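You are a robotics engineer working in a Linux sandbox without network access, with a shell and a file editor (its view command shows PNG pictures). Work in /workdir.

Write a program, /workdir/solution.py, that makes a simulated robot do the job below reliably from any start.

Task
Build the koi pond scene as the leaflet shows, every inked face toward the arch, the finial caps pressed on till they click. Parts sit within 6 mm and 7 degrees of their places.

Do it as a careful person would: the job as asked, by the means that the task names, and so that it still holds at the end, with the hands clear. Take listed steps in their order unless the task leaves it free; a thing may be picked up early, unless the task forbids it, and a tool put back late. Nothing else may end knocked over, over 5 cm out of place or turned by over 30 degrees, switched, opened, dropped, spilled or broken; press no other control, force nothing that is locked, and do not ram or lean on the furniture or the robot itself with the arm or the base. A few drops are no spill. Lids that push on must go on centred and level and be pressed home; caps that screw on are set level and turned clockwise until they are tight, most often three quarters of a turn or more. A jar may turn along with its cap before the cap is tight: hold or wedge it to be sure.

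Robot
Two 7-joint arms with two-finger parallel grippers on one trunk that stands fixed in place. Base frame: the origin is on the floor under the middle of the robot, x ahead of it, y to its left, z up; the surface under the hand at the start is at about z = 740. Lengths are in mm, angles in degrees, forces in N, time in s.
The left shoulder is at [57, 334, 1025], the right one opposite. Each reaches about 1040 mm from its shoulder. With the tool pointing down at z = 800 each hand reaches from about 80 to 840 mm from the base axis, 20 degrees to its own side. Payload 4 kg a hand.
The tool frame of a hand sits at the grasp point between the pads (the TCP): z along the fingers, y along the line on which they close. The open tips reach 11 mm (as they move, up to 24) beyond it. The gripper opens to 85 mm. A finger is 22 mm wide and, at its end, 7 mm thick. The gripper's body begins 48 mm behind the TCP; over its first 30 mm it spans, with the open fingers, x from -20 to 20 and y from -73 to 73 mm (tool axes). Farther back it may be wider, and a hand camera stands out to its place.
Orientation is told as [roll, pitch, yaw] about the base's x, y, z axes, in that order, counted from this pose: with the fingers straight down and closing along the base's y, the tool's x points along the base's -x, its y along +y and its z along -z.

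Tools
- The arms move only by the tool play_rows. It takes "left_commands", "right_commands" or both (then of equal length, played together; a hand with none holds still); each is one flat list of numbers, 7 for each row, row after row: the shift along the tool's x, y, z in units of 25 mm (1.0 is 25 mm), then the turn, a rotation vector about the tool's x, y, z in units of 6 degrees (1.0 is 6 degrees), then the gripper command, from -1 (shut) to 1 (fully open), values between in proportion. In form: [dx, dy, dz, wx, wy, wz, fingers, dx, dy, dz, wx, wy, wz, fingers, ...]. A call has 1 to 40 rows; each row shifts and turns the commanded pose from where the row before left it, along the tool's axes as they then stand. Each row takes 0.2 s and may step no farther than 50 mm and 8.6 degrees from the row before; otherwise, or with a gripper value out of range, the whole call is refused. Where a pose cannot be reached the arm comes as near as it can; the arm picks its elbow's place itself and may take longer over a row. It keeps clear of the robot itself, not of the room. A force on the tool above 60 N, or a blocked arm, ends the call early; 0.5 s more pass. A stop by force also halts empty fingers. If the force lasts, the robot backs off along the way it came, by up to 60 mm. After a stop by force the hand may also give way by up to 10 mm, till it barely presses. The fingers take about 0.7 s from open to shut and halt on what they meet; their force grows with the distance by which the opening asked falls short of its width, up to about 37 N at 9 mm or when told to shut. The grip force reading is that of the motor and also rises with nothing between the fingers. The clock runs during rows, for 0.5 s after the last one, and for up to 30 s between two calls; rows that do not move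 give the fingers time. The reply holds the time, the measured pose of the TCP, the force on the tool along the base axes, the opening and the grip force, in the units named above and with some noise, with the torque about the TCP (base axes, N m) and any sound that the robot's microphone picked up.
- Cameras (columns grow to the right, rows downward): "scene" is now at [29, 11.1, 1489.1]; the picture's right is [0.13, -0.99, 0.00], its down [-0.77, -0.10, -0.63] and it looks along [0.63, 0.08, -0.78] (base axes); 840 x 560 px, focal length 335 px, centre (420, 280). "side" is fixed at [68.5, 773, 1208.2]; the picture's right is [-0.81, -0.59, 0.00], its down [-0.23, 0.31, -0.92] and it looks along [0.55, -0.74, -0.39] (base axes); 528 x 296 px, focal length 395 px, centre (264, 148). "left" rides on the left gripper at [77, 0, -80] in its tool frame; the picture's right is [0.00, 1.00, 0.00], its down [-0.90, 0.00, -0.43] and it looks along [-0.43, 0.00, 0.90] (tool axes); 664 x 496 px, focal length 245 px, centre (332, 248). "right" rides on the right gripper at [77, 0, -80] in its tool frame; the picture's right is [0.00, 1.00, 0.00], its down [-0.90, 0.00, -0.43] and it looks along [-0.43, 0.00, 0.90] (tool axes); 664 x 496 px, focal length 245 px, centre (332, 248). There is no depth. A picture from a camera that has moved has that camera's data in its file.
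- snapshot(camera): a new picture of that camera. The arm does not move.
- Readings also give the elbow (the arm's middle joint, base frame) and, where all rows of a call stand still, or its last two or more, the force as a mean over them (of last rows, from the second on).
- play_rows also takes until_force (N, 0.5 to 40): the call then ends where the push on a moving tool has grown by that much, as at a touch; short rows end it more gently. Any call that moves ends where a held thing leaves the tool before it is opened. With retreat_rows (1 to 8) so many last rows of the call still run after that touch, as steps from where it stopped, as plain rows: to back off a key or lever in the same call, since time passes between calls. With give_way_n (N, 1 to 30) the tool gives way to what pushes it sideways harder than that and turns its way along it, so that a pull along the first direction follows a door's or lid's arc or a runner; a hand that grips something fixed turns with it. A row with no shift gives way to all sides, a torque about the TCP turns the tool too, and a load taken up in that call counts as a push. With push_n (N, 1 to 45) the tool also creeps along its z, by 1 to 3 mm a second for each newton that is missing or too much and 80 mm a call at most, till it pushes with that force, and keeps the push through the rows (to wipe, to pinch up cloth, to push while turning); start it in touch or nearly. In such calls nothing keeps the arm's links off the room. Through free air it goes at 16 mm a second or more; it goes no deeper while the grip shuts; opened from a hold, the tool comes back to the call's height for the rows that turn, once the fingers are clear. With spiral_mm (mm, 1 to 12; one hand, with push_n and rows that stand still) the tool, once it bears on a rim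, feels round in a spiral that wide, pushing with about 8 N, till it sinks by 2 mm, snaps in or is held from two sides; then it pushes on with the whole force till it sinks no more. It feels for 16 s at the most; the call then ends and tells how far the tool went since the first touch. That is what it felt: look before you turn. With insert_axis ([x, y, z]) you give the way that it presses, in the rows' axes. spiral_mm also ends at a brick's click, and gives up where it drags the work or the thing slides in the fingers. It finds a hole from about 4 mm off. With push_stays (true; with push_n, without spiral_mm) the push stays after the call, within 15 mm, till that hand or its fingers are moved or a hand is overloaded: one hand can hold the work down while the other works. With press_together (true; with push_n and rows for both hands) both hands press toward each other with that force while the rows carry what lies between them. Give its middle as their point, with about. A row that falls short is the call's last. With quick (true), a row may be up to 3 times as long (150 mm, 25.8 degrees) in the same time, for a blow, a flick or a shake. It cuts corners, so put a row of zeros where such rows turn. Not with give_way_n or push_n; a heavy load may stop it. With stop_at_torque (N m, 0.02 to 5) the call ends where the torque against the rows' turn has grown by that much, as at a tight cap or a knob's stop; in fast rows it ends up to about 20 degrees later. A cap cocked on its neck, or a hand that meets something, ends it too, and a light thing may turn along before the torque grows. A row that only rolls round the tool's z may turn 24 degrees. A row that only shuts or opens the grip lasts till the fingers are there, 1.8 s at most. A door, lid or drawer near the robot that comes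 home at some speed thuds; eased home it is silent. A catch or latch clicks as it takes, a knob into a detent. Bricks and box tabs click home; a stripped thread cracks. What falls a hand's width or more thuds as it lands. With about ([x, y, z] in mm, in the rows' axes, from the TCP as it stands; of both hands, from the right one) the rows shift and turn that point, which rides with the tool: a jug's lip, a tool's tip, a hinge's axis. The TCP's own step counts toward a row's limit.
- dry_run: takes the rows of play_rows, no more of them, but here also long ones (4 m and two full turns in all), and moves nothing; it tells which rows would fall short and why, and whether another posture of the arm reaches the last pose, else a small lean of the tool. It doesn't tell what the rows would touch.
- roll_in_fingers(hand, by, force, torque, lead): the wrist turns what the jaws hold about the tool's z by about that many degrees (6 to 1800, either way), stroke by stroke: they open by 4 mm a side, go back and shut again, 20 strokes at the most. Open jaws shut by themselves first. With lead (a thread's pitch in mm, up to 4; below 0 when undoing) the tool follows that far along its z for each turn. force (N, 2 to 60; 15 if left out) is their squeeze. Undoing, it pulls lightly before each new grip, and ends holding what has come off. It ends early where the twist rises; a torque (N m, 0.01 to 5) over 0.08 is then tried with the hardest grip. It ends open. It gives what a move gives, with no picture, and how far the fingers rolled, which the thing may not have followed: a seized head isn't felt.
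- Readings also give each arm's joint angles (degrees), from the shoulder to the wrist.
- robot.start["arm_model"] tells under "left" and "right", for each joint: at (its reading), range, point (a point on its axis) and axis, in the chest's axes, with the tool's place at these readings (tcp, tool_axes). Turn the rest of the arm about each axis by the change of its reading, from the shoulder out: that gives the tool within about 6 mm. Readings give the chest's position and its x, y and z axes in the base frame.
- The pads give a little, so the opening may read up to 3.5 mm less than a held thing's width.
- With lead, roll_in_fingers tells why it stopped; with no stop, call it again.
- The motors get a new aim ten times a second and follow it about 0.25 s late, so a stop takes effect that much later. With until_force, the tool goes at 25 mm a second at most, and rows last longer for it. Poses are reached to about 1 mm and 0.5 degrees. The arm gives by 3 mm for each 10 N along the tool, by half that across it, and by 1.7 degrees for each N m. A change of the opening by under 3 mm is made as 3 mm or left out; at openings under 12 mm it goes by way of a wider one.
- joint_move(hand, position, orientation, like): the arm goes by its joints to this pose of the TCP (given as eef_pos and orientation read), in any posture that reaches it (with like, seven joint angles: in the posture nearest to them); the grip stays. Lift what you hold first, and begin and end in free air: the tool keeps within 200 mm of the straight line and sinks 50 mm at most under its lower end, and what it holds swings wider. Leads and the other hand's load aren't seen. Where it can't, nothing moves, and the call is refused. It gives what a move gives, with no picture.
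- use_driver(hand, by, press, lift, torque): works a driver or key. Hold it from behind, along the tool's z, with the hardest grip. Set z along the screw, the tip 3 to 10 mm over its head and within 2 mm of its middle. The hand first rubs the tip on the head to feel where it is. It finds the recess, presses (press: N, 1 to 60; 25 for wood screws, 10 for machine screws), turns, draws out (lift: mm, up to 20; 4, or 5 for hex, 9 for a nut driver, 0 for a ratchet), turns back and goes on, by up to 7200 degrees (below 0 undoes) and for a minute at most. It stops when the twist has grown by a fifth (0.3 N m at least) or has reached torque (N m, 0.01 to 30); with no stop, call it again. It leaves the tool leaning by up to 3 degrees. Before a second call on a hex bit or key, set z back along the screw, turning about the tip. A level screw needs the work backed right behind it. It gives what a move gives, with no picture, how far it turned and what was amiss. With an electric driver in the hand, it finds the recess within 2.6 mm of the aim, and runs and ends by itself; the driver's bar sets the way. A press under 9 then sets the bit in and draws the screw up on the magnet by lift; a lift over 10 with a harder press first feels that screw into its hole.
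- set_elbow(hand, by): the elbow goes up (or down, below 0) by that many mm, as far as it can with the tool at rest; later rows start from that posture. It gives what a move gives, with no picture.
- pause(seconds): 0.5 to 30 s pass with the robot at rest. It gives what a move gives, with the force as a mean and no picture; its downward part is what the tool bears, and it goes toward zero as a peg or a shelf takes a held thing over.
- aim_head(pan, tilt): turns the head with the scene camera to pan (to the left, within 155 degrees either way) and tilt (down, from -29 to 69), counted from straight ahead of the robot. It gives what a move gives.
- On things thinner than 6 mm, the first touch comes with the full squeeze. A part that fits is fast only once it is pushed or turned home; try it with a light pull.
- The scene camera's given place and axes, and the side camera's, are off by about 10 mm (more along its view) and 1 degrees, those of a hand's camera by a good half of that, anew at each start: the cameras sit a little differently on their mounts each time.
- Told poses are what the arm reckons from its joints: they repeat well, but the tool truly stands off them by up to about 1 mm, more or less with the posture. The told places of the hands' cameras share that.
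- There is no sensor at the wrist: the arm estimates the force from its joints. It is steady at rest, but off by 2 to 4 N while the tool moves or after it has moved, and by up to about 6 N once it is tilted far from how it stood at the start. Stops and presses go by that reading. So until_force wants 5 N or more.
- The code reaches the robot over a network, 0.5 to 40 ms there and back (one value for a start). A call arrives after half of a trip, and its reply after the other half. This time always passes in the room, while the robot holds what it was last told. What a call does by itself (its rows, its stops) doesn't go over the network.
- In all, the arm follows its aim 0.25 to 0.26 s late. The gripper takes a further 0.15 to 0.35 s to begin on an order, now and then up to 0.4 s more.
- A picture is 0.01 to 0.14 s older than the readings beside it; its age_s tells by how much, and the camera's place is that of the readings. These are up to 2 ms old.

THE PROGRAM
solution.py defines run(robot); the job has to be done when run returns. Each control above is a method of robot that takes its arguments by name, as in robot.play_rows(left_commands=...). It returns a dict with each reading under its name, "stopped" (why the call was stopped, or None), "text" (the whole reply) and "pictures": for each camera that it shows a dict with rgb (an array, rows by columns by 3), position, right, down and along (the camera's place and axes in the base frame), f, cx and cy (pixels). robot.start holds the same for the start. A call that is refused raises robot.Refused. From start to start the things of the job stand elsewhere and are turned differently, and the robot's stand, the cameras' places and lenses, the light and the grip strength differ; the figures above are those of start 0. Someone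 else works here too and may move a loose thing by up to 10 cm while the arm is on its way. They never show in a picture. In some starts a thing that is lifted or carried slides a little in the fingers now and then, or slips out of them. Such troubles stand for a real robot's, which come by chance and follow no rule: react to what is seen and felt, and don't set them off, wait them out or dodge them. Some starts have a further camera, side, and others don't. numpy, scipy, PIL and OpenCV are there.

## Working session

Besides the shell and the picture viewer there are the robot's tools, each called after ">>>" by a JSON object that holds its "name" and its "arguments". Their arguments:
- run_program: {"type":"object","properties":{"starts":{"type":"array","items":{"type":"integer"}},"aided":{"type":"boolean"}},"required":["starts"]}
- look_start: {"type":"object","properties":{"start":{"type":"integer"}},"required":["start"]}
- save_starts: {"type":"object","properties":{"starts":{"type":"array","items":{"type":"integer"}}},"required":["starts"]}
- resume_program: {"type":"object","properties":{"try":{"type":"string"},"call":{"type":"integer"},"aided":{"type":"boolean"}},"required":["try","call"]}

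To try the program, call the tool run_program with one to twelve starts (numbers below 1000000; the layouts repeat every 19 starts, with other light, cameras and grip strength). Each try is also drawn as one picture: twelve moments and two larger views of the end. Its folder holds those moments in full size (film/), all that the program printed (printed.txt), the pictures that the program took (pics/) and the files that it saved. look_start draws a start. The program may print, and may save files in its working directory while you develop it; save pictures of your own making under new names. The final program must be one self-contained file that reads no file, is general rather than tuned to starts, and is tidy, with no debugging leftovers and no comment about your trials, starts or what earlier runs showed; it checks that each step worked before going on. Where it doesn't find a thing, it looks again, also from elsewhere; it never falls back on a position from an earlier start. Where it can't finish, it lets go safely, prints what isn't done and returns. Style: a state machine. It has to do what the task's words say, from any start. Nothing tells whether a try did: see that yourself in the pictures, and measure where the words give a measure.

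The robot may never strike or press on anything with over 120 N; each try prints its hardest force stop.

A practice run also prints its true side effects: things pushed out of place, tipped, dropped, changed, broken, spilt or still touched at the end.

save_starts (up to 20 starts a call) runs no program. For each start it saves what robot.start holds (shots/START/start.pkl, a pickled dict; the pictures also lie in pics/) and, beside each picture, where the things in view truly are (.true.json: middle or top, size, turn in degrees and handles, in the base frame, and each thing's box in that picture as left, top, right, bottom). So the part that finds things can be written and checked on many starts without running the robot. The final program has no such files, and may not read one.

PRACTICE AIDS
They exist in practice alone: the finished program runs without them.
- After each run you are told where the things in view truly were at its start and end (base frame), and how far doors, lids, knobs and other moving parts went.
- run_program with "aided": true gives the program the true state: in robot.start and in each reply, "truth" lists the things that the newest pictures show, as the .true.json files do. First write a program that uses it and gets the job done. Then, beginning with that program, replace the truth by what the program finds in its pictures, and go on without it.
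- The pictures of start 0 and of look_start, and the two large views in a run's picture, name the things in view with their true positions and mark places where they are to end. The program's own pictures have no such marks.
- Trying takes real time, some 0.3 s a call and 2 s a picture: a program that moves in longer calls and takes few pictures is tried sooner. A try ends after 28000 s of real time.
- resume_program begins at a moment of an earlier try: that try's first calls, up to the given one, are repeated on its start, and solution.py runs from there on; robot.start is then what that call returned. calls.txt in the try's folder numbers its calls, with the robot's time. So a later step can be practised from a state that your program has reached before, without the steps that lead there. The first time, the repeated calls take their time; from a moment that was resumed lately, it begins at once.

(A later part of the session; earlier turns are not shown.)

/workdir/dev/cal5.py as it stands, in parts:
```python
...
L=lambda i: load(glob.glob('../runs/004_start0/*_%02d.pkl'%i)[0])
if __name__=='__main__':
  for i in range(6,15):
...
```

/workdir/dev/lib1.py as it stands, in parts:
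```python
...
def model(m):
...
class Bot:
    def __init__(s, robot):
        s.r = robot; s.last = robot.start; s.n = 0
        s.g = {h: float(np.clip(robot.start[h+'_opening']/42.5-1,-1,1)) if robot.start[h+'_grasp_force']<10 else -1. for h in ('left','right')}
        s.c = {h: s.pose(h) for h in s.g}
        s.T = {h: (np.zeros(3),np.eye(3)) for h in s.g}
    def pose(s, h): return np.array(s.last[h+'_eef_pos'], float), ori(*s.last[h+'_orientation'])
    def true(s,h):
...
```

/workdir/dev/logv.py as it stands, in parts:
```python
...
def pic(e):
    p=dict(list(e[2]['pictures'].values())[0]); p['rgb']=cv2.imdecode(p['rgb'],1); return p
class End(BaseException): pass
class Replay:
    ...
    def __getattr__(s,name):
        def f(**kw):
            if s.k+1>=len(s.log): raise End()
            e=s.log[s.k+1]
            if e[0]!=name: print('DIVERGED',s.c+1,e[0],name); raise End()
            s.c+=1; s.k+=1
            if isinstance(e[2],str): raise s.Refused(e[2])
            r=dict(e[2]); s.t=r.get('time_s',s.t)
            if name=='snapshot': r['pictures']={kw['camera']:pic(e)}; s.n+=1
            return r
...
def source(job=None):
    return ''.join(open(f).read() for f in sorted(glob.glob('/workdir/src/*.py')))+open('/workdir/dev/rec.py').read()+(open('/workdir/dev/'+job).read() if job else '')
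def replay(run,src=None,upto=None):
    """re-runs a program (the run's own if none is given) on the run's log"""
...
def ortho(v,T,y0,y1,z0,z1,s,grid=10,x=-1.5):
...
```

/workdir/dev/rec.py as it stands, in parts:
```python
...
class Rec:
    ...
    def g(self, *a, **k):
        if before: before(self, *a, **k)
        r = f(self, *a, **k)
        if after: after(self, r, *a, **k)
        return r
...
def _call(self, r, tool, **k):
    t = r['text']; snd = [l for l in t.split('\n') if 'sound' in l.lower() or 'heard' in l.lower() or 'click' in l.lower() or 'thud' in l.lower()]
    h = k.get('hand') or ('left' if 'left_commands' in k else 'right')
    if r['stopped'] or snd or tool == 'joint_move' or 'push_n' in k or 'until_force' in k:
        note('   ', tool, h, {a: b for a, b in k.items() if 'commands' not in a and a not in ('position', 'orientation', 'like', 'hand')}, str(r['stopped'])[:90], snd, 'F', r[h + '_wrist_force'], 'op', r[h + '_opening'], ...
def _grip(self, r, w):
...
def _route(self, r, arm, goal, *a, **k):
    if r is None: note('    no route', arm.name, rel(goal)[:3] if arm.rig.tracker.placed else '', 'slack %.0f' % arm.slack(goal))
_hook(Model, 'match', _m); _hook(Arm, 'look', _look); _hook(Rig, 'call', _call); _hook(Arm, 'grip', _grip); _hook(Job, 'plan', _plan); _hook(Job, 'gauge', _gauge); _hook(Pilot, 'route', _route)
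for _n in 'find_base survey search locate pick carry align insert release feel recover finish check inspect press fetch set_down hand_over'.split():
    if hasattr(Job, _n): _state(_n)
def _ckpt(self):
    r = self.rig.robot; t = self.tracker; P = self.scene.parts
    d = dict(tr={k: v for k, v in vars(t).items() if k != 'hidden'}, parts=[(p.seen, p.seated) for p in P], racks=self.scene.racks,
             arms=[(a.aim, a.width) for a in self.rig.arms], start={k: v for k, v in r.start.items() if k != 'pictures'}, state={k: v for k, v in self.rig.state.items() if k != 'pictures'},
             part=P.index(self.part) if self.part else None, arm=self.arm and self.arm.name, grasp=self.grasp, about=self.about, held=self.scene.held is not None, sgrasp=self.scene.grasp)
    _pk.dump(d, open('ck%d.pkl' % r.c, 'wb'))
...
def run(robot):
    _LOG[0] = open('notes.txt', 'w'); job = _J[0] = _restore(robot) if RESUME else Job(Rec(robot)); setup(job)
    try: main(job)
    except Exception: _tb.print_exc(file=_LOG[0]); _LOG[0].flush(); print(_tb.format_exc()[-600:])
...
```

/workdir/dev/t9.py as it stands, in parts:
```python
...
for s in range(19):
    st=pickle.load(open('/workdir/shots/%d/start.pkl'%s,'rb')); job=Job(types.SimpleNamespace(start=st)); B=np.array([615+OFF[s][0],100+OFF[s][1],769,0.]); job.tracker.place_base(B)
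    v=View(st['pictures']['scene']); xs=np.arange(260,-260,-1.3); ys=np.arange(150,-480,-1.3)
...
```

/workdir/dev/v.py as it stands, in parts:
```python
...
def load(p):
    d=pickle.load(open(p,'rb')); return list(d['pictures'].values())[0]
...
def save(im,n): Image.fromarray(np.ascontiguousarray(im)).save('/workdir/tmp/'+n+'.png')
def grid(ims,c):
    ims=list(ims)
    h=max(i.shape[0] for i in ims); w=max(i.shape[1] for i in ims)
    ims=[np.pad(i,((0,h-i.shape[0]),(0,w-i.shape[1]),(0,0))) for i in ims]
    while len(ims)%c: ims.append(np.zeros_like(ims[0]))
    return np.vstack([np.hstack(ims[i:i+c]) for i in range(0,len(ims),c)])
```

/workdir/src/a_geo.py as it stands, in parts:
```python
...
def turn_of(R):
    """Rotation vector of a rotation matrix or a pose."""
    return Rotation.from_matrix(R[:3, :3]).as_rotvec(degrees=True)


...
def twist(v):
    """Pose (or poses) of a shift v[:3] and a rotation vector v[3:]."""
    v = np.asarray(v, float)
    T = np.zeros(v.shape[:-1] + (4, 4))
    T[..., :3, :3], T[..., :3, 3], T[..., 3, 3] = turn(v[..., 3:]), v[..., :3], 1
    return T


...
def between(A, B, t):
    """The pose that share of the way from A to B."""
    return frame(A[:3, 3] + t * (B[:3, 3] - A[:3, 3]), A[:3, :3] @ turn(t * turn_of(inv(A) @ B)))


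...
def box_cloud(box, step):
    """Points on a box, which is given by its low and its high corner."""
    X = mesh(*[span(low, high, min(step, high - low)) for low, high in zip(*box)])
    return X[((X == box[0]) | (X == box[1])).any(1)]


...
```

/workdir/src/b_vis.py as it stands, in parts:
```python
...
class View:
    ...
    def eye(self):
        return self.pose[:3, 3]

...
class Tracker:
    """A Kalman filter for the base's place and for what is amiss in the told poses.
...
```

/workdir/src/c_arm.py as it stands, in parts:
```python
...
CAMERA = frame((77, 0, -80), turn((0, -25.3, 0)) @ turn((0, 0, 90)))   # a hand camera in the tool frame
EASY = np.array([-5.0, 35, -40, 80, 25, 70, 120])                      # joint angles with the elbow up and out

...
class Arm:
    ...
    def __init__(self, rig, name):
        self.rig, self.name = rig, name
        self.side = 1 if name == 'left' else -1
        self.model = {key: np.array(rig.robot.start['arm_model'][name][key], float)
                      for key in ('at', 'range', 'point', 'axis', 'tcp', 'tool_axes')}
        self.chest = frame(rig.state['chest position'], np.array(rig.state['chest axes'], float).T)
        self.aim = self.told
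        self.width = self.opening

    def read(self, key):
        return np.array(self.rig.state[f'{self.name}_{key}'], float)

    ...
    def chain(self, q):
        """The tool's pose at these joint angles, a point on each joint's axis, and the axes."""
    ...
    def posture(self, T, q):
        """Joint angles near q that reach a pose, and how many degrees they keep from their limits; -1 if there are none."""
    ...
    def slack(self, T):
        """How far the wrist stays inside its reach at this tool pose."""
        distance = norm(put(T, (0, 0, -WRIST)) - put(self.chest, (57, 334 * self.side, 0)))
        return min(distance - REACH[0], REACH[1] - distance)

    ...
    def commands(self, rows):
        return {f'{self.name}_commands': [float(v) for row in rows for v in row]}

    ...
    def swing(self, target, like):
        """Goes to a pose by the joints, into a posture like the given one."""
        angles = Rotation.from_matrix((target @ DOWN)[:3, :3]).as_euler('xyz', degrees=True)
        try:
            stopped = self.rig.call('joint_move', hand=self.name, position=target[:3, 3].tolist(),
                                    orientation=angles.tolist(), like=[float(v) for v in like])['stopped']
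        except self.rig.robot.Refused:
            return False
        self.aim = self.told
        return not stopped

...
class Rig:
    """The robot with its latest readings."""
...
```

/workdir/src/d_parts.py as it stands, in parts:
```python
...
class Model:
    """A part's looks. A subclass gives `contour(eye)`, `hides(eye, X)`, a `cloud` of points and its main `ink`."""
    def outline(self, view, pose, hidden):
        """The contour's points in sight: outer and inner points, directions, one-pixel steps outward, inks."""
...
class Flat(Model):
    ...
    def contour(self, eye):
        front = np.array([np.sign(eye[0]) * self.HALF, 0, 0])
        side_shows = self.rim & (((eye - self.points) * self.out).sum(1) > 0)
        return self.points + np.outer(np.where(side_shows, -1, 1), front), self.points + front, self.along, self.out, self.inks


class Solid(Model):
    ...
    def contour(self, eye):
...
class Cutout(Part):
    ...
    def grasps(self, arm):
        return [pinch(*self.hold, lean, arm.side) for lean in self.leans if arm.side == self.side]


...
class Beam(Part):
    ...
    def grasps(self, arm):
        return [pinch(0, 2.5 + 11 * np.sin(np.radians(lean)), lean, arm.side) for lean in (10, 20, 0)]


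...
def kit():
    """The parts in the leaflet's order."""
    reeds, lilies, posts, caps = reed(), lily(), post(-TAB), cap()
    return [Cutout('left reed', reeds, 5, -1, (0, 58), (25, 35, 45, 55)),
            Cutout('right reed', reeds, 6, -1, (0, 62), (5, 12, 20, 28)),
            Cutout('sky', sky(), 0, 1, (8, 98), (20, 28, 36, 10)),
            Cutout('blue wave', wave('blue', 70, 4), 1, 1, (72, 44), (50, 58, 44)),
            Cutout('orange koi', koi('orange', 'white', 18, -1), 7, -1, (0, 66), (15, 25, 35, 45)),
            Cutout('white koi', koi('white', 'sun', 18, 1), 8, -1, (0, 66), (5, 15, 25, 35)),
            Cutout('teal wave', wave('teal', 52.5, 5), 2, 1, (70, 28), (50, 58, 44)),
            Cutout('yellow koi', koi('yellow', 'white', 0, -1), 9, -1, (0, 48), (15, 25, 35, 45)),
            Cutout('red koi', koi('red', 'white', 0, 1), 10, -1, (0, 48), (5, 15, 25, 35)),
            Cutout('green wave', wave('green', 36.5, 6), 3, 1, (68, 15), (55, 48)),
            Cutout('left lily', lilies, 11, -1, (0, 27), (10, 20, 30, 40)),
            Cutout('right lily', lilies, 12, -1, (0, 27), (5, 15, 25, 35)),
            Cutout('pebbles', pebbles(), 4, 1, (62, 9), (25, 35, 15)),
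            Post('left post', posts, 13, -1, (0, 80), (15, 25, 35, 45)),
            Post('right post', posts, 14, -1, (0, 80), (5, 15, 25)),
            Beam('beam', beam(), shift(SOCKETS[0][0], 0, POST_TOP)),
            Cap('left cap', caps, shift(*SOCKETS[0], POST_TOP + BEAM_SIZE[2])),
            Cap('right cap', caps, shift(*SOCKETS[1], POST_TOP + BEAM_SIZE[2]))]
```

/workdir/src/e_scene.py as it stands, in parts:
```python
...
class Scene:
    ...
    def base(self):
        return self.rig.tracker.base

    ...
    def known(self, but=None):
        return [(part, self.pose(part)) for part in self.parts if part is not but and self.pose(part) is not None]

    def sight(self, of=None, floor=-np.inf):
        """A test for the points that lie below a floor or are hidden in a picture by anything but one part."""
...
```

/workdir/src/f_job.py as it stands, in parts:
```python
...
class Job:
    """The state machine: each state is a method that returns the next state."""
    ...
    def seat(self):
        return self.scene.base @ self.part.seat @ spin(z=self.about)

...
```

View /workdir/tmp/a.png

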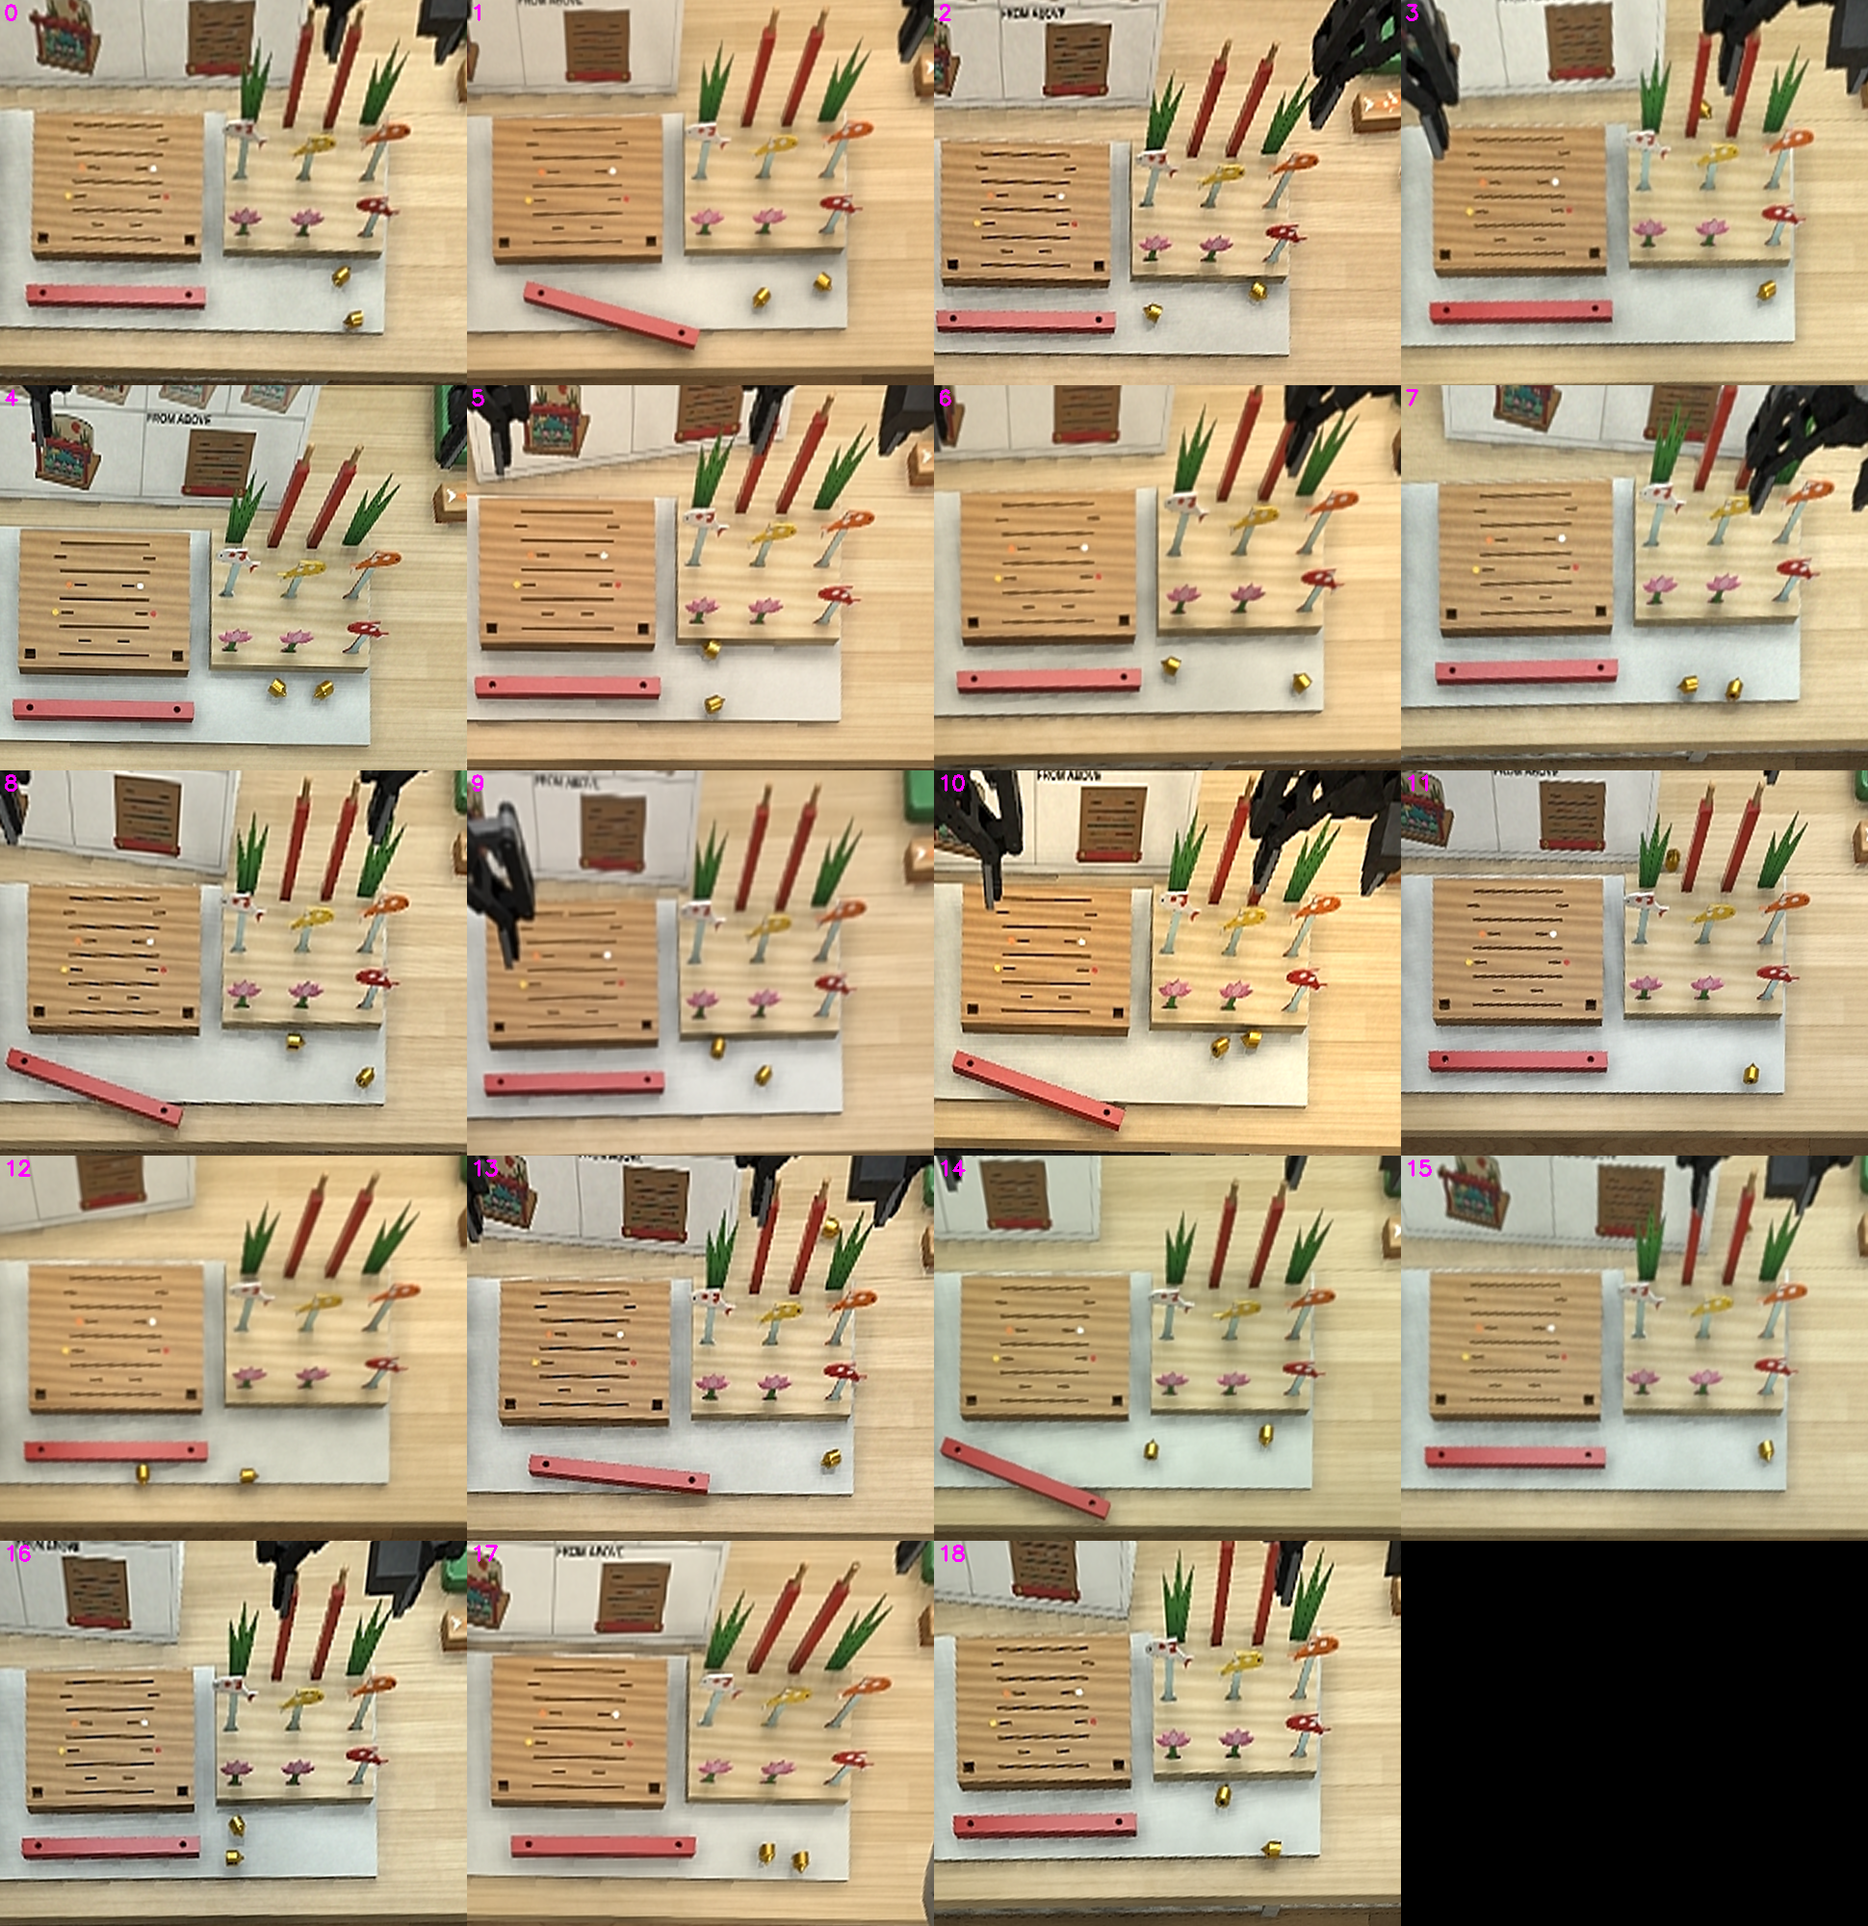

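```bash
cd /workdir/dev && cat > fake.py <<'E'
"""kinematic stand-in: python fake.py start [seed]"""
import sys, pickle, types, time
from logv import *
OFF=[(0,0),(-50,-50),(0,-100),(0,50),(-100,-100),(-50,-100),(0,-100),(0,-100),(-50,0),(50,-50),(50,-100),(-100,0),(-150,-50),(-50,0),(-100,0),(-50,50),(-50,0),(-100,-150),(0,50)]
RACKPOS={'left reed':(85,-335),'right reed':(85,-175),'sky':(85,255),'blue wave':(25,255),'teal wave':(-35,255),'green wave':(-95,255),'pebbles':(-155,255),'white koi':(10,-165),'yellow koi':(10,-250),'orange koi':(10,-335),'red koi':(-65,-335),'left lily':(-65,-250),'right lily':(-65,-170),'left post':(85,-282),'right post':(85,-228)}
def play(s,seed=0,job=None,caps=None,only=None,prep=None):
    ns={}; d='/workdir/tmp/f%d_%d'%(s,seed); os.makedirs(d,exist_ok=True); os.chdir(d)
    exec(compile(source(job).replace("def _ckpt(self):","def _ckpt(self):\n    return"),'sol','exec'),ns); g=types.SimpleNamespace(**ns); rng=np.random.default_rng(seed*100+s)
    put,shift,spin,inv,frame,norm=g.put,g.shift,g.spin,g.inv,g.frame,g.norm
    st=pickle.load(open('/workdir/shots/%d/start.pkl'%s,'rb')); B=shift(615+OFF[s][0],100+OFF[s][1],769)
    body=g.Rig(types.SimpleNamespace(start=st)); kit=g.kit(); T={}
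    for p in kit:
        if p.name in RACKPOS: T[p.name]=B@shift(*RACKPOS[p.name],-3)
    T['beam']=B@shift(-150-10*rng.random(),rng.uniform(-20,20),-20)@spin(z=rng.choice([0,0,-15,20]))
    for k,n in enumerate(('left cap','right cap')):
        while True:
            c=caps[k] if caps else (rng.uniform(-180,-95),rng.uniform(-340,-150),rng.uniform(0,360)) if k==0 or rng.random()<.75 else (rng.uniform(120,200),rng.uniform(-320,-215),rng.uniform(0,360))
            T[n]=B@shift(*c[:2],-20)@spin(z=c[2])@kit[-1].rests[0]; X=put(inv(B)@T[n],kit[-1].model.cloud)
            if caps or ((X[:,0].max()<-85.5 or X[:,0].min()>105.5) and (k==0 or norm((T[n]-T['left cap'])[:3,3])>38)): break
    models={p.name:p.model for p in kit}
    class Fake:
        class Refused(Exception): pass
        def __init__(f):
            f.start=st; f.t=0; f.q={a.name:a.read('joint angles') for a in body.arms}; f.T={a.name:a.chain(f.q[a.name])[0] for a in body.arms}; f.op={'left':85.,'right':85.}; f.held={}; f.hard=[]
            f.start={**st,**f.reply()}
        def reply(f,text='',stopped=None):
            r={'time_s':f.t,'text':text,'stopped':stopped,'chest position':st['chest position'],'chest axes':st['chest axes']}
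            for n in f.q:
                r.update({n+'_eef_pos':f.T[n][:3,3].round(2),n+'_orientation':g.Rotation.from_matrix((f.T[n]@g.DOWN)[:3,:3]).as_euler('xyz',degrees=True),n+'_joint angles':f.q[n],n+'_opening':round(f.op[n],1),n+'_wrist_force':np.zeros(3),n+'_grasp_force':0})
            return r
        def step(f,n,q,goal):
            a=getattr(body,n); low,high=a.model['range'].T
            for k in range(25):
                tool,points,axes=a.chain(q); miss=np.r_[goal[:3,3]-tool[:3,3],5*g.turn_of(goal@inv(tool))]
                if norm(miss)<.1: return q,True
                J=np.vstack([np.radians(np.cross(axes,tool[:3,3]-points)).T,5*axes.T]); w=np.clip(np.minimum(q-low,high-q)/25,.02,1)
                undo=w[:,None]*J.T@inv(J*w@J.T+.02*np.eye(6)); ease=(np.clip(low+25-q,0,None)-np.clip(q-high+25,0,None))*.1*(k==0); s=undo@miss+ease-undo@J@ease
                q=np.clip(q+s/max(1,np.abs(s).max()/10),low,high)
            return q,norm(miss)<3
        def meets(f,n,q):
            def bones(n,q):
                tool,P,_=getattr(body,n).chain(q); W=put(tool,(0,0,-309)); E=P[3]; return np.vstack([np.linspace(E,W,9),np.linspace(W,put(tool,(0,0,-110)),5)])
            o='left' if n=='right' else 'right'; return g.cKDTree(bones(o,f.q[o])).query(bones(n,q))[0].min()<112
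        def rows(f,kw):
            n='left' if 'left_commands' in kw else 'right'; return n,np.reshape(kw[n+'_commands'],(-1,7))
        def dry_run(f,**kw):
            n,rows=f.rows(kw); q,A=f.q[n],f.T[n]
            if len(rows)>40: raise f.Refused('long')
            for r in rows:
                Z=A@g.twist(np.r_[r[:3]*25,r[3:6]*6]); m=int(max(norm(r[:3])*25/40,norm(r[3:6])*6/8))+1
                for t in np.arange(1,m+1)/m:
                    q,ok=f.step(n,q,g.between(A,Z,t))
                    if not ok or f.meets(n,q): return f.reply('would fall short')
                A=Z
            return f.reply('ok')
        def play_rows(f,until_force=None,**kw):
            n,rows=f.rows(kw); A=f.T[n]; text=''; f.t+=.5
            assert len(rows)<=40 and norm(rows[:,:3],axis=1).max()<=2 and norm(rows[:,3:6],axis=1).max()*6<=8.6
            for r in rows:
                A=A@g.twist(np.r_[r[:3]*25,r[3:6]*6]); f.t+=.2
                if n in f.held and 'cap' in f.held[n][0] and until_force and r[:3]@A[2,:3]<0:
                    P=inv(B)@A@f.held[n][1]
                    if P[2,2]>.99 and 110<P[2,3]<133: 
                        text='heard: snap' if until_force>15 else ''; return f.reply(text,'force')
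                q,ok=f.step(n,f.q[n],A); f.q[n]=q; f.T[n]=getattr(body,n).chain(q)[0] if not ok else A
                if not ok: return f.reply('short','short')
                w=(r[6]+1)*42.5
                if n in f.held:
                    T[f.held[n][0]]=f.T[n]@f.held[n][1]
                    if w>f.op[n]:
                        name=f.held.pop(n)[0]; P=inv(B)@T[name]
                        if 'cap' in name and P[2,3]<20: T[name]=shift(z=-10.3-P[2,3])@T[name]
                    else: continue
                if w<f.op[n]:
                    for name,m in models.items():
                        X=put(inv(f.T[n])@T[name],m.cloud); X=X[(abs(X[:,0])<11)&(X[:,2]<24)&(X[:,2]>-14)&(abs(X[:,1])<f.op[n]/2)]
                        if len(X) and np.ptp(X[:,1])>w: w=np.ptp(X[:,1]); f.held[n]=(name,inv(f.T[n])@T[name]); break
                f.op[n]=w
            return f.reply(text)
        def joint_move(f,hand,position,orientation,like):
            goal=frame(position,g.Rotation.from_euler('xyz',orientation,degrees=True).as_matrix())@g.DOWN; q,e=getattr(body,hand).posture(goal,np.array(like))
            if e<0 or f.meets(hand,q): raise f.Refused('no')
            f.q[hand],f.T[hand]=q,goal; f.t+=8
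            if hand in f.held: T[f.held[hand][0]]=goal@f.held[hand][1]
            return f.reply()
        def pause(f,seconds): f.t+=seconds+.5; return f.reply()
        def snapshot(f,camera):
            C=f.T[camera]@g.CAMERA; return {**f.reply(),'pictures':{camera:dict(rgb=np.zeros((496,664,3),np.uint8),position=C[:3,3],right=C[:3,0],down=C[:3,1],along=C[:3,2],f=245.,cx=332,cy=248)}}
    F=Fake()
    def update(self,arm,view):
        self.support=self.expected=100; self.x[38:]=np.r_[B[:3,3],0]
    g.Tracker.update=update; ns['find_base']=lambda v,t:np.r_[B[:3,3],0]
    def seen(model,view,P,hid):
        n=len(model.outline(view,P,hid)[0]); return .8 if n>.3*len(model.contour(put(inv(P),view.eye))[0]) else .1
    def names(model): return [p.name for p in ns['_J'][0].scene.parts if model in (p.model,p.shown)]
    def match(self,views,batches,free,hid):
        C=np.vstack(batches); N=names(self)
        if not N: return (B@shift(150,0,-24)@spin(y=29),.8)
        d=[norm(C[:,:3,3]-T[n][:3,3],axis=1).min() for n in N]; P=T[N[int(np.argmin(d))]]; return (P,seen(self,views[0],P,hid)) if min(d)<8 else (C[0],0.)
    g.Model.match=match; ns['_hook'](g.Model,'match',ns['_m'])
    def lying(self,view,part):
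        hid=self.scene.sight(part); return [T[n] for n in names(part.model) if (inv(B)@T[n])[2,3]<0 and abs(T[n][2,2])<2 and (n not in RACKPOS or abs(T[n][2,2])<.5) and seen(part.shown,view,T[n],hid)>.5 and all(norm((T[n]-P)[:3,3])>5 for _,P in self.scene.known(part))]
    g.Job.find_lying=lying
    class R:
        def __init__(r,f): r.f=io.BytesIO(); r.start=f.start; r.Refused=f.Refused; r.n=r.c=r.t=0
        def __getattr__(r,name):
            def call(**kw): r.c+=1; x=getattr(F,name)(**kw); r.t=F.t; r.n+=name=='snapshot'; return x
            return call
    ns['Rec']=R
    if only:
        def setup(job):
            for k,p in enumerate(job.scene.parts):
                if k not in only and k<max(only): p.seated=True; T[p.name]=B@p.seat
                elif k not in only: job.failures[p]=9
            for side in 1,-1: job.scene.racks.append(put(B,g.box_cloud(np.array([(-85,-360,-20),(105,-145,-3.)] if side<0 else [(-175,175,-20),(105,335,-3.)]),6.)))
        ns['setup']=setup
    if prep: prep(ns,T,B,F)
    out=io.StringIO(); t0=time.time()
    with contextlib.redirect_stdout(out): ns['run'](F)
    N=open('notes.txt').read()
    print(s,seed,'t %.0f'%F.t,'real %.0f'%(time.time()-t0),'swings',N.count('joint_move'),'noroute',N.count('no route'),'|',out.getvalue().replace('\n',' | ')[:700],flush=True)
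    return ns
if __name__=='__main__':
    for s in eval(sys.argv[1]+','): play(s,int(sys.argv[2]) if len(sys.argv)>2 else 0,only=eval(sys.argv[3]) if len(sys.argv)>3 else None)
E
export OMP_NUM_THREADS=1 OPENBLAS_NUM_THREADS=1; (timeout 550 python fake.py 0,9,17 > ../tmp/o1 2>&1 &) ; timeout 550 python fake.py 12,10,3; sleep 5; cat ../tmp/o1
```

```text
12 0 t 688 real 64 swings 9 noroute 13 | there is no way to hold the blue wave | there is no way to hold the blue wave | there is no way to hold the blue wave | there is no way to hold the blue wave | there is no way to hold the yellow koi | there is no way to hold the yellow koi | there is no way to hold the yellow koi | there is no way to hold the yellow koi | Not done: blue wave, yellow koi | 
10 0 t 634 real 57 swings 5 noroute 8 | there is no way to hold the blue wave | there is no way to hold the blue wave | there is no way to hold the blue wave | there is no way to hold the blue wave | there is no way to hold the yellow koi | there is no way to hold the yellow koi | there is no way to hold the yellow koi | there is no way to hold the yellow koi | Not done: blue wave, yellow koi | 
3 0 t 20 real 1 swings 0 noroute 5 | the right hand finds no way | 
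0 0 t 242 real 22 swings 2 noroute 2 | there is no way to hold the blue wave | there is no way to hold the blue wave | there is no way to hold the blue wave | there is no way to hold the blue wave | the left hand finds no way | 
9 0 t 604 real 53 swings 8 noroute 10 | there is no way to hold the right reed | there is no way to hold the right reed | there is no way to hold the right reed | there is no way to hold the right reed | the sky is out of reach | the sky is out of reach | the sky is out of reach | the sky is out of reach | there is no way to hold the blue wave | there is no way to hold the blue wave | there is no way to hold the blue wave | there is no way to hold the blue wave | there is no way to hold the yellow koi | there is no way to hold the yellow koi | there is no way to hold the yellow koi | there is no way to hold the yellow koi | there is no way to hold the right cap | there is no way to hold the right cap | there is no way to hold the 
17 0 t 373 real 30 swings 1 noroute 0 | there is no way to hold the blue wave | there is no way to hold the blue wave | there is no way to hold the blue wave | there is no way to hold the blue wave | there is no way to hold the yellow koi | there is no way to hold the yellow koi | there is no way to hold the yellow koi | there is no way to hold the yellow koi | the left hand was held up on its way | 
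```

```bash
cd /workdir/dev && cat > t8.py <<'E'
import fake, sys
from logv import *
def prep(ns,T,B,F):
    J=ns['Job']; old=J.plan; done=set()
    def plan(self):
        part=self.part
        if part.name not in done:
            done.add(part.name); o=[]
            for arm in self.rig.arms:
                og,sg=(ns['Clearance'](self.scene,arm,part.width+e,part,False) for e in (part.spare,9))
                for gr in part.grasps(arm) if not part.rests else ():
                    pick=part.seen@gr; pl=self.scene.base@part.seat@ns['shift'](z=5)@gr
                    o.append('%.0f: %.1f %.1f s %.0f %.0f'%(np.degrees(np.arccos(-gr[2,2])),og(pick),sg(pl),arm.slack(pick),arm.slack(pl)))
            print(part.name,' / '.join(o),file=sys.stderr)
        r=old(self); return r
    J.plan=plan
fake.play(9,prep=prep)
E
export OMP_NUM_THREADS=1 OPENBLAS_NUM_THREADS=1; python t8.py; cat ../tmp/f3_0/notes.txt | cut -c1-200; tail -n 12 ../tmp/f0_0/notes.txt | cut -c1-200;  tail -n 12 ../tmp/f17_0/notes.txt | cut -c1-200
```

```text
9 0 t 604 real 51 swings 8 noroute 10 | there is no way to hold the right reed | there is no way to hold the right reed | there is no way to hold the right reed | there is no way to hold the right reed | the sky is out of reach | the sky is out of reach | the sky is out of reach | the sky is out of reach | there is no way to hold the blue wave | there is no way to hold the blue wave | there is no way to hold the blue wave | there is no way to hold the blue wave | there is no way to hold the yellow koi | there is no way to hold the yellow koi | there is no way to hold the yellow koi | there is no way to hold the yellow koi | there is no way to hold the right cap | there is no way to hold the right cap | there is no way to hold the 
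   0    0.0 FIND_BASE   real 0
   8    4.1   look right #1 100 100 [615. 150. 769.   0.] err [0. 0. 0.] q [ 27  31 -24  63  12  88 132]
   8    4.1 SURVEY   real 0
  13    7.9   look right #2 100 100 [615. 150. 769.   0.] err [0. 0. 0.] q [ 38  61 -22  29  21  90 146]
  18   11.3   look right #3 100 100 [615. 150. 769.   0.] err [0. 0. 0.] q [ 15  43 -41  80  33  48 169]
  22   14.2   look right #4 100 100 [615. 150. 769.   0.] err [0. 0. 0.] q [ 20  16 -21 103  25  48 126]
  22   14.2     match post 1 0.80 [  85. -282.   -3.    0.    0.    0.]
  22   14.2     match post 1 0.80 [  85. -228.   -3.    0.    0.    0.]
  22   14.2     match lily 1 0.80 [ -65. -250.   -3.    0.    0.    0.]
  22   14.2     match lily 1 0.80 [ -65. -170.   -3.    0.    0.    0.]
  22   14.2     match red koi 1 0.80 [ -65. -335.   -3.    0.    0.    0.]
  22   14.2     match yellow koi 1 0.80 [  10. -250.   -3.    0.    0.    0.]
  22   14.2     match white koi 1 0.80 [  10. -165.   -3.    0.    0.    0.]
  22   14.2     match orange koi 1 0.80 [  10. -335.   -3.    0.    0.    0.]
  22   14.2     match reed 1 0.80 [  85. -335.   -3.    0.    0.    0.]
  22   14.2     match reed 1 0.80 [  85. -175.   -3.    0.    0.    0.]
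  26   16.9   look right #5 100 100 [615. 150. 769.   0.] err [0. 0. 0.] q [ 62  43   7 101  83  23  61]
  31   20.5   look right #6 100 100 [615. 150. 769.   0.] err [0. 0. 0.] q [70 62  2 59 49 68 68]
  31   20.5     no route right [  0.   -58.39 125.43] slack 137
  31   20.5     no route right [  0.    -6.21 133.18] slack 23
  31   20.5     no route right [-197.11 -510.    290.  ] slack 188
  31   20.5     no route right [-145.73 -535.21  290.  ] slack 54
  31   20.5     no route right [-117.79   42.87  260.  ] slack 48
  31   20.5 RECOVER  the right hand finds no way  real 1
 230  219.7 LOCATE teal wave  real 16
 234  222.6   look left #40 100 100 [615. 100. 769.   0.] err [0. 0. 0.] q [-40  30 -50 116  49  32 139]
 234  222.6     match teal wave 1 0.80 [-35. 255.  -3.   0.   0.   0.]
 234  222.6   plan left about 0 grasp [ 0.   86.67 45.26] [ 0.   -0.69 -0.72] [-0.   -0.72  0.69]
 234  222.6 PICK teal wave  real 17
 238  228.7     play_rows left {'until_force': 12} None [] F [0. 0. 0.] op 20.0 z 811.26 q [-51  69 -43  66   0  73 114]
 239  229.6     grip left 0 3.0 0.0
 240  230.9 CARRY teal wave [-35.   255.01  18.5    0.     0.    -0.  ] real 18
 240  230.9     no route left [ 0.   86.67 72.76] slack 166
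 244  242.5     joint_move left {} None [] F [0. 0. 0.] op 3.0 z 1059.0 q [-60  20 -44 103 -29  78 117]
 244  242.5     no route left [ 0.   86.67 72.76] slack 166
 244  242.5 RECOVER teal wave the left hand finds no way [-215.    101.78  244.74   -0.      0.      0.  ] real 22
 365  353.2 RELEASE left lily [-0.  -0.   0.8  0.  -0.  -0. ] real 27
 366  354.1     grip right 12 12.0 0.0
 367  355.4 LOCATE right lily  real 27
 375  363.5   look right #60 100 100 [515. -50. 769.   0.] err [0. 0. 0.] q [ -7  14 -37 134  47  24 109]
 375  363.5     match lily 1 0.80 [ -65. -170.   -3.    0.    0.    0.]
 375  363.5   plan right about 0 grasp [ 0.   -2.09 50.91] [ 0.    0.09 -1.  ] [-0.    1.    0.09]
 375  363.5 PICK right lily  real 28
 379  368.8     play_rows right {'until_force': 12} None [] F [0. 0. 0.] op 20.0 z 816.91 q [ -5  34 -23 113  14  34  64]
 380  369.7     grip right 0 3.0 0.0
 381  371.0 CARRY right lily [  -8.  -144.    18.5    0.    -0.    -0. ] real 29
 383  373.3     play_rows left {} short [] F [0. 0. 0.] op 85.0 z 1042.09 q [ 37  -3  34 111   3  59 175]
 383  373.3 RECOVER right lily the left hand was held up on its way [  -8.  -144.    18.5    0.    -0.    -0. ] real 29left reed 25: 29.8 30.0 s 24 -9 / 35: 28.5 30.0 s 19 14 / 45: 27.5 30.0 s 12 32 / 55: 27.3 30.0 s 2 44
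right reed 5: 21.2 30.0 s 2 -11 / 12: 12.4 30.0 s 12 5 / 20: 0.3 30.0 s 21 22 / 28: -12.2 30.0 s 28 36
sky 20: 30.0 25.0 s 14 9 / 28: 30.0 24.0 s 11 21 / 36: 30.0 22.0 s 7 31 / 10: 30.0 25.3 s 16 -9
blue wave 50: 14.6 -1.5 s 30 82 / 58: 18.3 -4.5 s 17 79 / 44: 9.6 -1.5 s 40 83
orange koi 15: 30.0 17.7 s 98 9 / 25: 30.0 17.9 s 96 36 / 35: 30.0 18.5 s 91 58 / 45: 30.0 19.3 s 83 76
white koi 5: 20.0 25.7 s 69 10 / 15: 19.1 26.0 s 85 36 / 25: 4.9 26.7 s 98 58 / 35: -0.3 27.8 s 106 77
teal wave 50: 13.9 6.0 s 85 121 / 58: 16.9 -2.0 s 70 116 / 44: 13.1 11.3 s 96 121
yellow koi 15: -1.6 4.2 s 101 36 / 25: -2.0 2.5 s 106 65 / 35: -2.0 -0.9 s 107 89 / 45: -0.2 -4.0 s 103 108
red koi 5: 30.0 4.3 s 174 55 / 15: 30.0 4.3 s 175 80 / 25: 30.0 4.1 s 172 102 / 35: 30.0 4.0 s 166 120
green wave 55: 6.9 4.7 s 127 155 / 48: 7.8 4.5 s 142 159
left lily 10: 22.4 2.9 s 174 68 / 20: 21.1 3.4 s 181 98 / 30: 20.4 4.0 s 183 124 / 40: 20.4 0.8 s 181 145
right lily 5: 26.8 2.5 s 148 79 / 15: 24.8 2.0 s 165 108 / 25: 23.0 1.6 s 178 133 / 35: 19.3 0.6 s 185 152
pebbles 25: 5.0 8.6 s 218 188 / 35: 3.4 7.0 s 224 196 / 15: 6.9 7.3 s 204 175
left post 15: 30.0 30.0 s 22 50 / 25: 30.0 30.0 s 25 84 / 35: 30.0 30.0 s 25 115 / 45: 30.0 30.0 s 22 140
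right post 5: 29.0 30.0 s 9 118 / 15: 29.5 30.0 s 19 143 / 25: 30.0 30.0 s 26 164
beam 
left cap 
right cap 
```

```bash
cd /workdir/dev && cat > t8.py <<'E'
from logv import *
import pickle, types
ns={}; exec(compile(''.join(open(f).read() for f in sorted(glob.glob('/workdir/src/*.py'))),'s','exec'),ns); globals().update({k:ns[k] for k in 'shift put frame spin inv View Job turn_of norm'.split()})
for s in 0,9:
  st=pickle.load(open('/workdir/shots/%d/start.pkl'%s,'rb')); job=Job(types.SimpleNamespace(start=st)); a=job.rig.left
  for j4 in 2,5,10,15,20,145:
    q=np.array([0,30,0,j4,0,0,0.]); T,P,A=a.chain(q); print(j4,norm(put(T,(0,0,-309))-put(a.chest,(57,334,0))),end='; ')
  print(a.chest[:3,3],a.model['point'][:2])
E
python t8.py; sed -n 1,400p ../src/e_scene.py | grep -n "def " 
```

```text
2 737.0245490910744; 5 736.5100524140659; 10 734.5551708058003; 15 731.2322294617969; 20 726.5479680020119; 145 246.29926182348385; [-1.0000e-01  1.0000e-01  1.0248e+03] [[  60.   330.  -128.4]
 [  57.   334.5    0. ]]
2 737.1066118360603; 5 736.5844268241085; 10 734.6165783142188; 15 731.2805011836546; 20 726.58296093717; 145 246.03485202904815; [1.0000e-01 1.0000e-01 1.0247e+03] [[  60.   330.  -128.4]
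 [  60.4  335.4    0. ]]
6:    def __init__(self, rig):
13:    def base(self):
17:    def top(self):
21:    def ground(self):
24:    def pose(self, part):
29:    def known(self, but=None):
32:    def sight(self, of=None, floor=-np.inf):
34:        def hidden(view, X):
43:    def outline_rack(self, parts):
48:    def obstacles(self, but=None):
62:    def __init__(self, scene, arm, opening, but=None, other_hand=True):
77:    def __call__(self, T):
89:def along(path):
103:    def __init__(self, scene):
106:    def routes(self, arm, goal, opening):
136:    def route(self, arm, goal, opening, then=()):
140:    def follow(self, arm, path):
146:    def lay_by(self, arm, orientation):
152:    def unwind(self, arm, goal):
165:    def approach(self, arm, goal, opening=None, then=()):
173:    def travel(self, arm, goal, then=()):
179:    def park(self, arm):
182:    def viewpoints(self, arm, point, spot, subject):
196:    def watch(self, arm, point, spot, subject=None):
```

```bash
cd /workdir/dev && cat > t8.py <<'E'
from logv import *; from v import *
ns,views,job=replay('010*'); globals().update({k:ns[k] for k in 'shift put frame spin inv'.split()})
B=job.scene.base; T=B@shift(150,0,-24)@spin(y=30)
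ims=[ortho(views[n-1],T,-260,260,-40,330,1.2,50,x=0) for n in (1,3,6,7,13,19)]
save(grid(ims,3),'a')
E
python t8.py
```

```text
the free hand cannot see the seat
```

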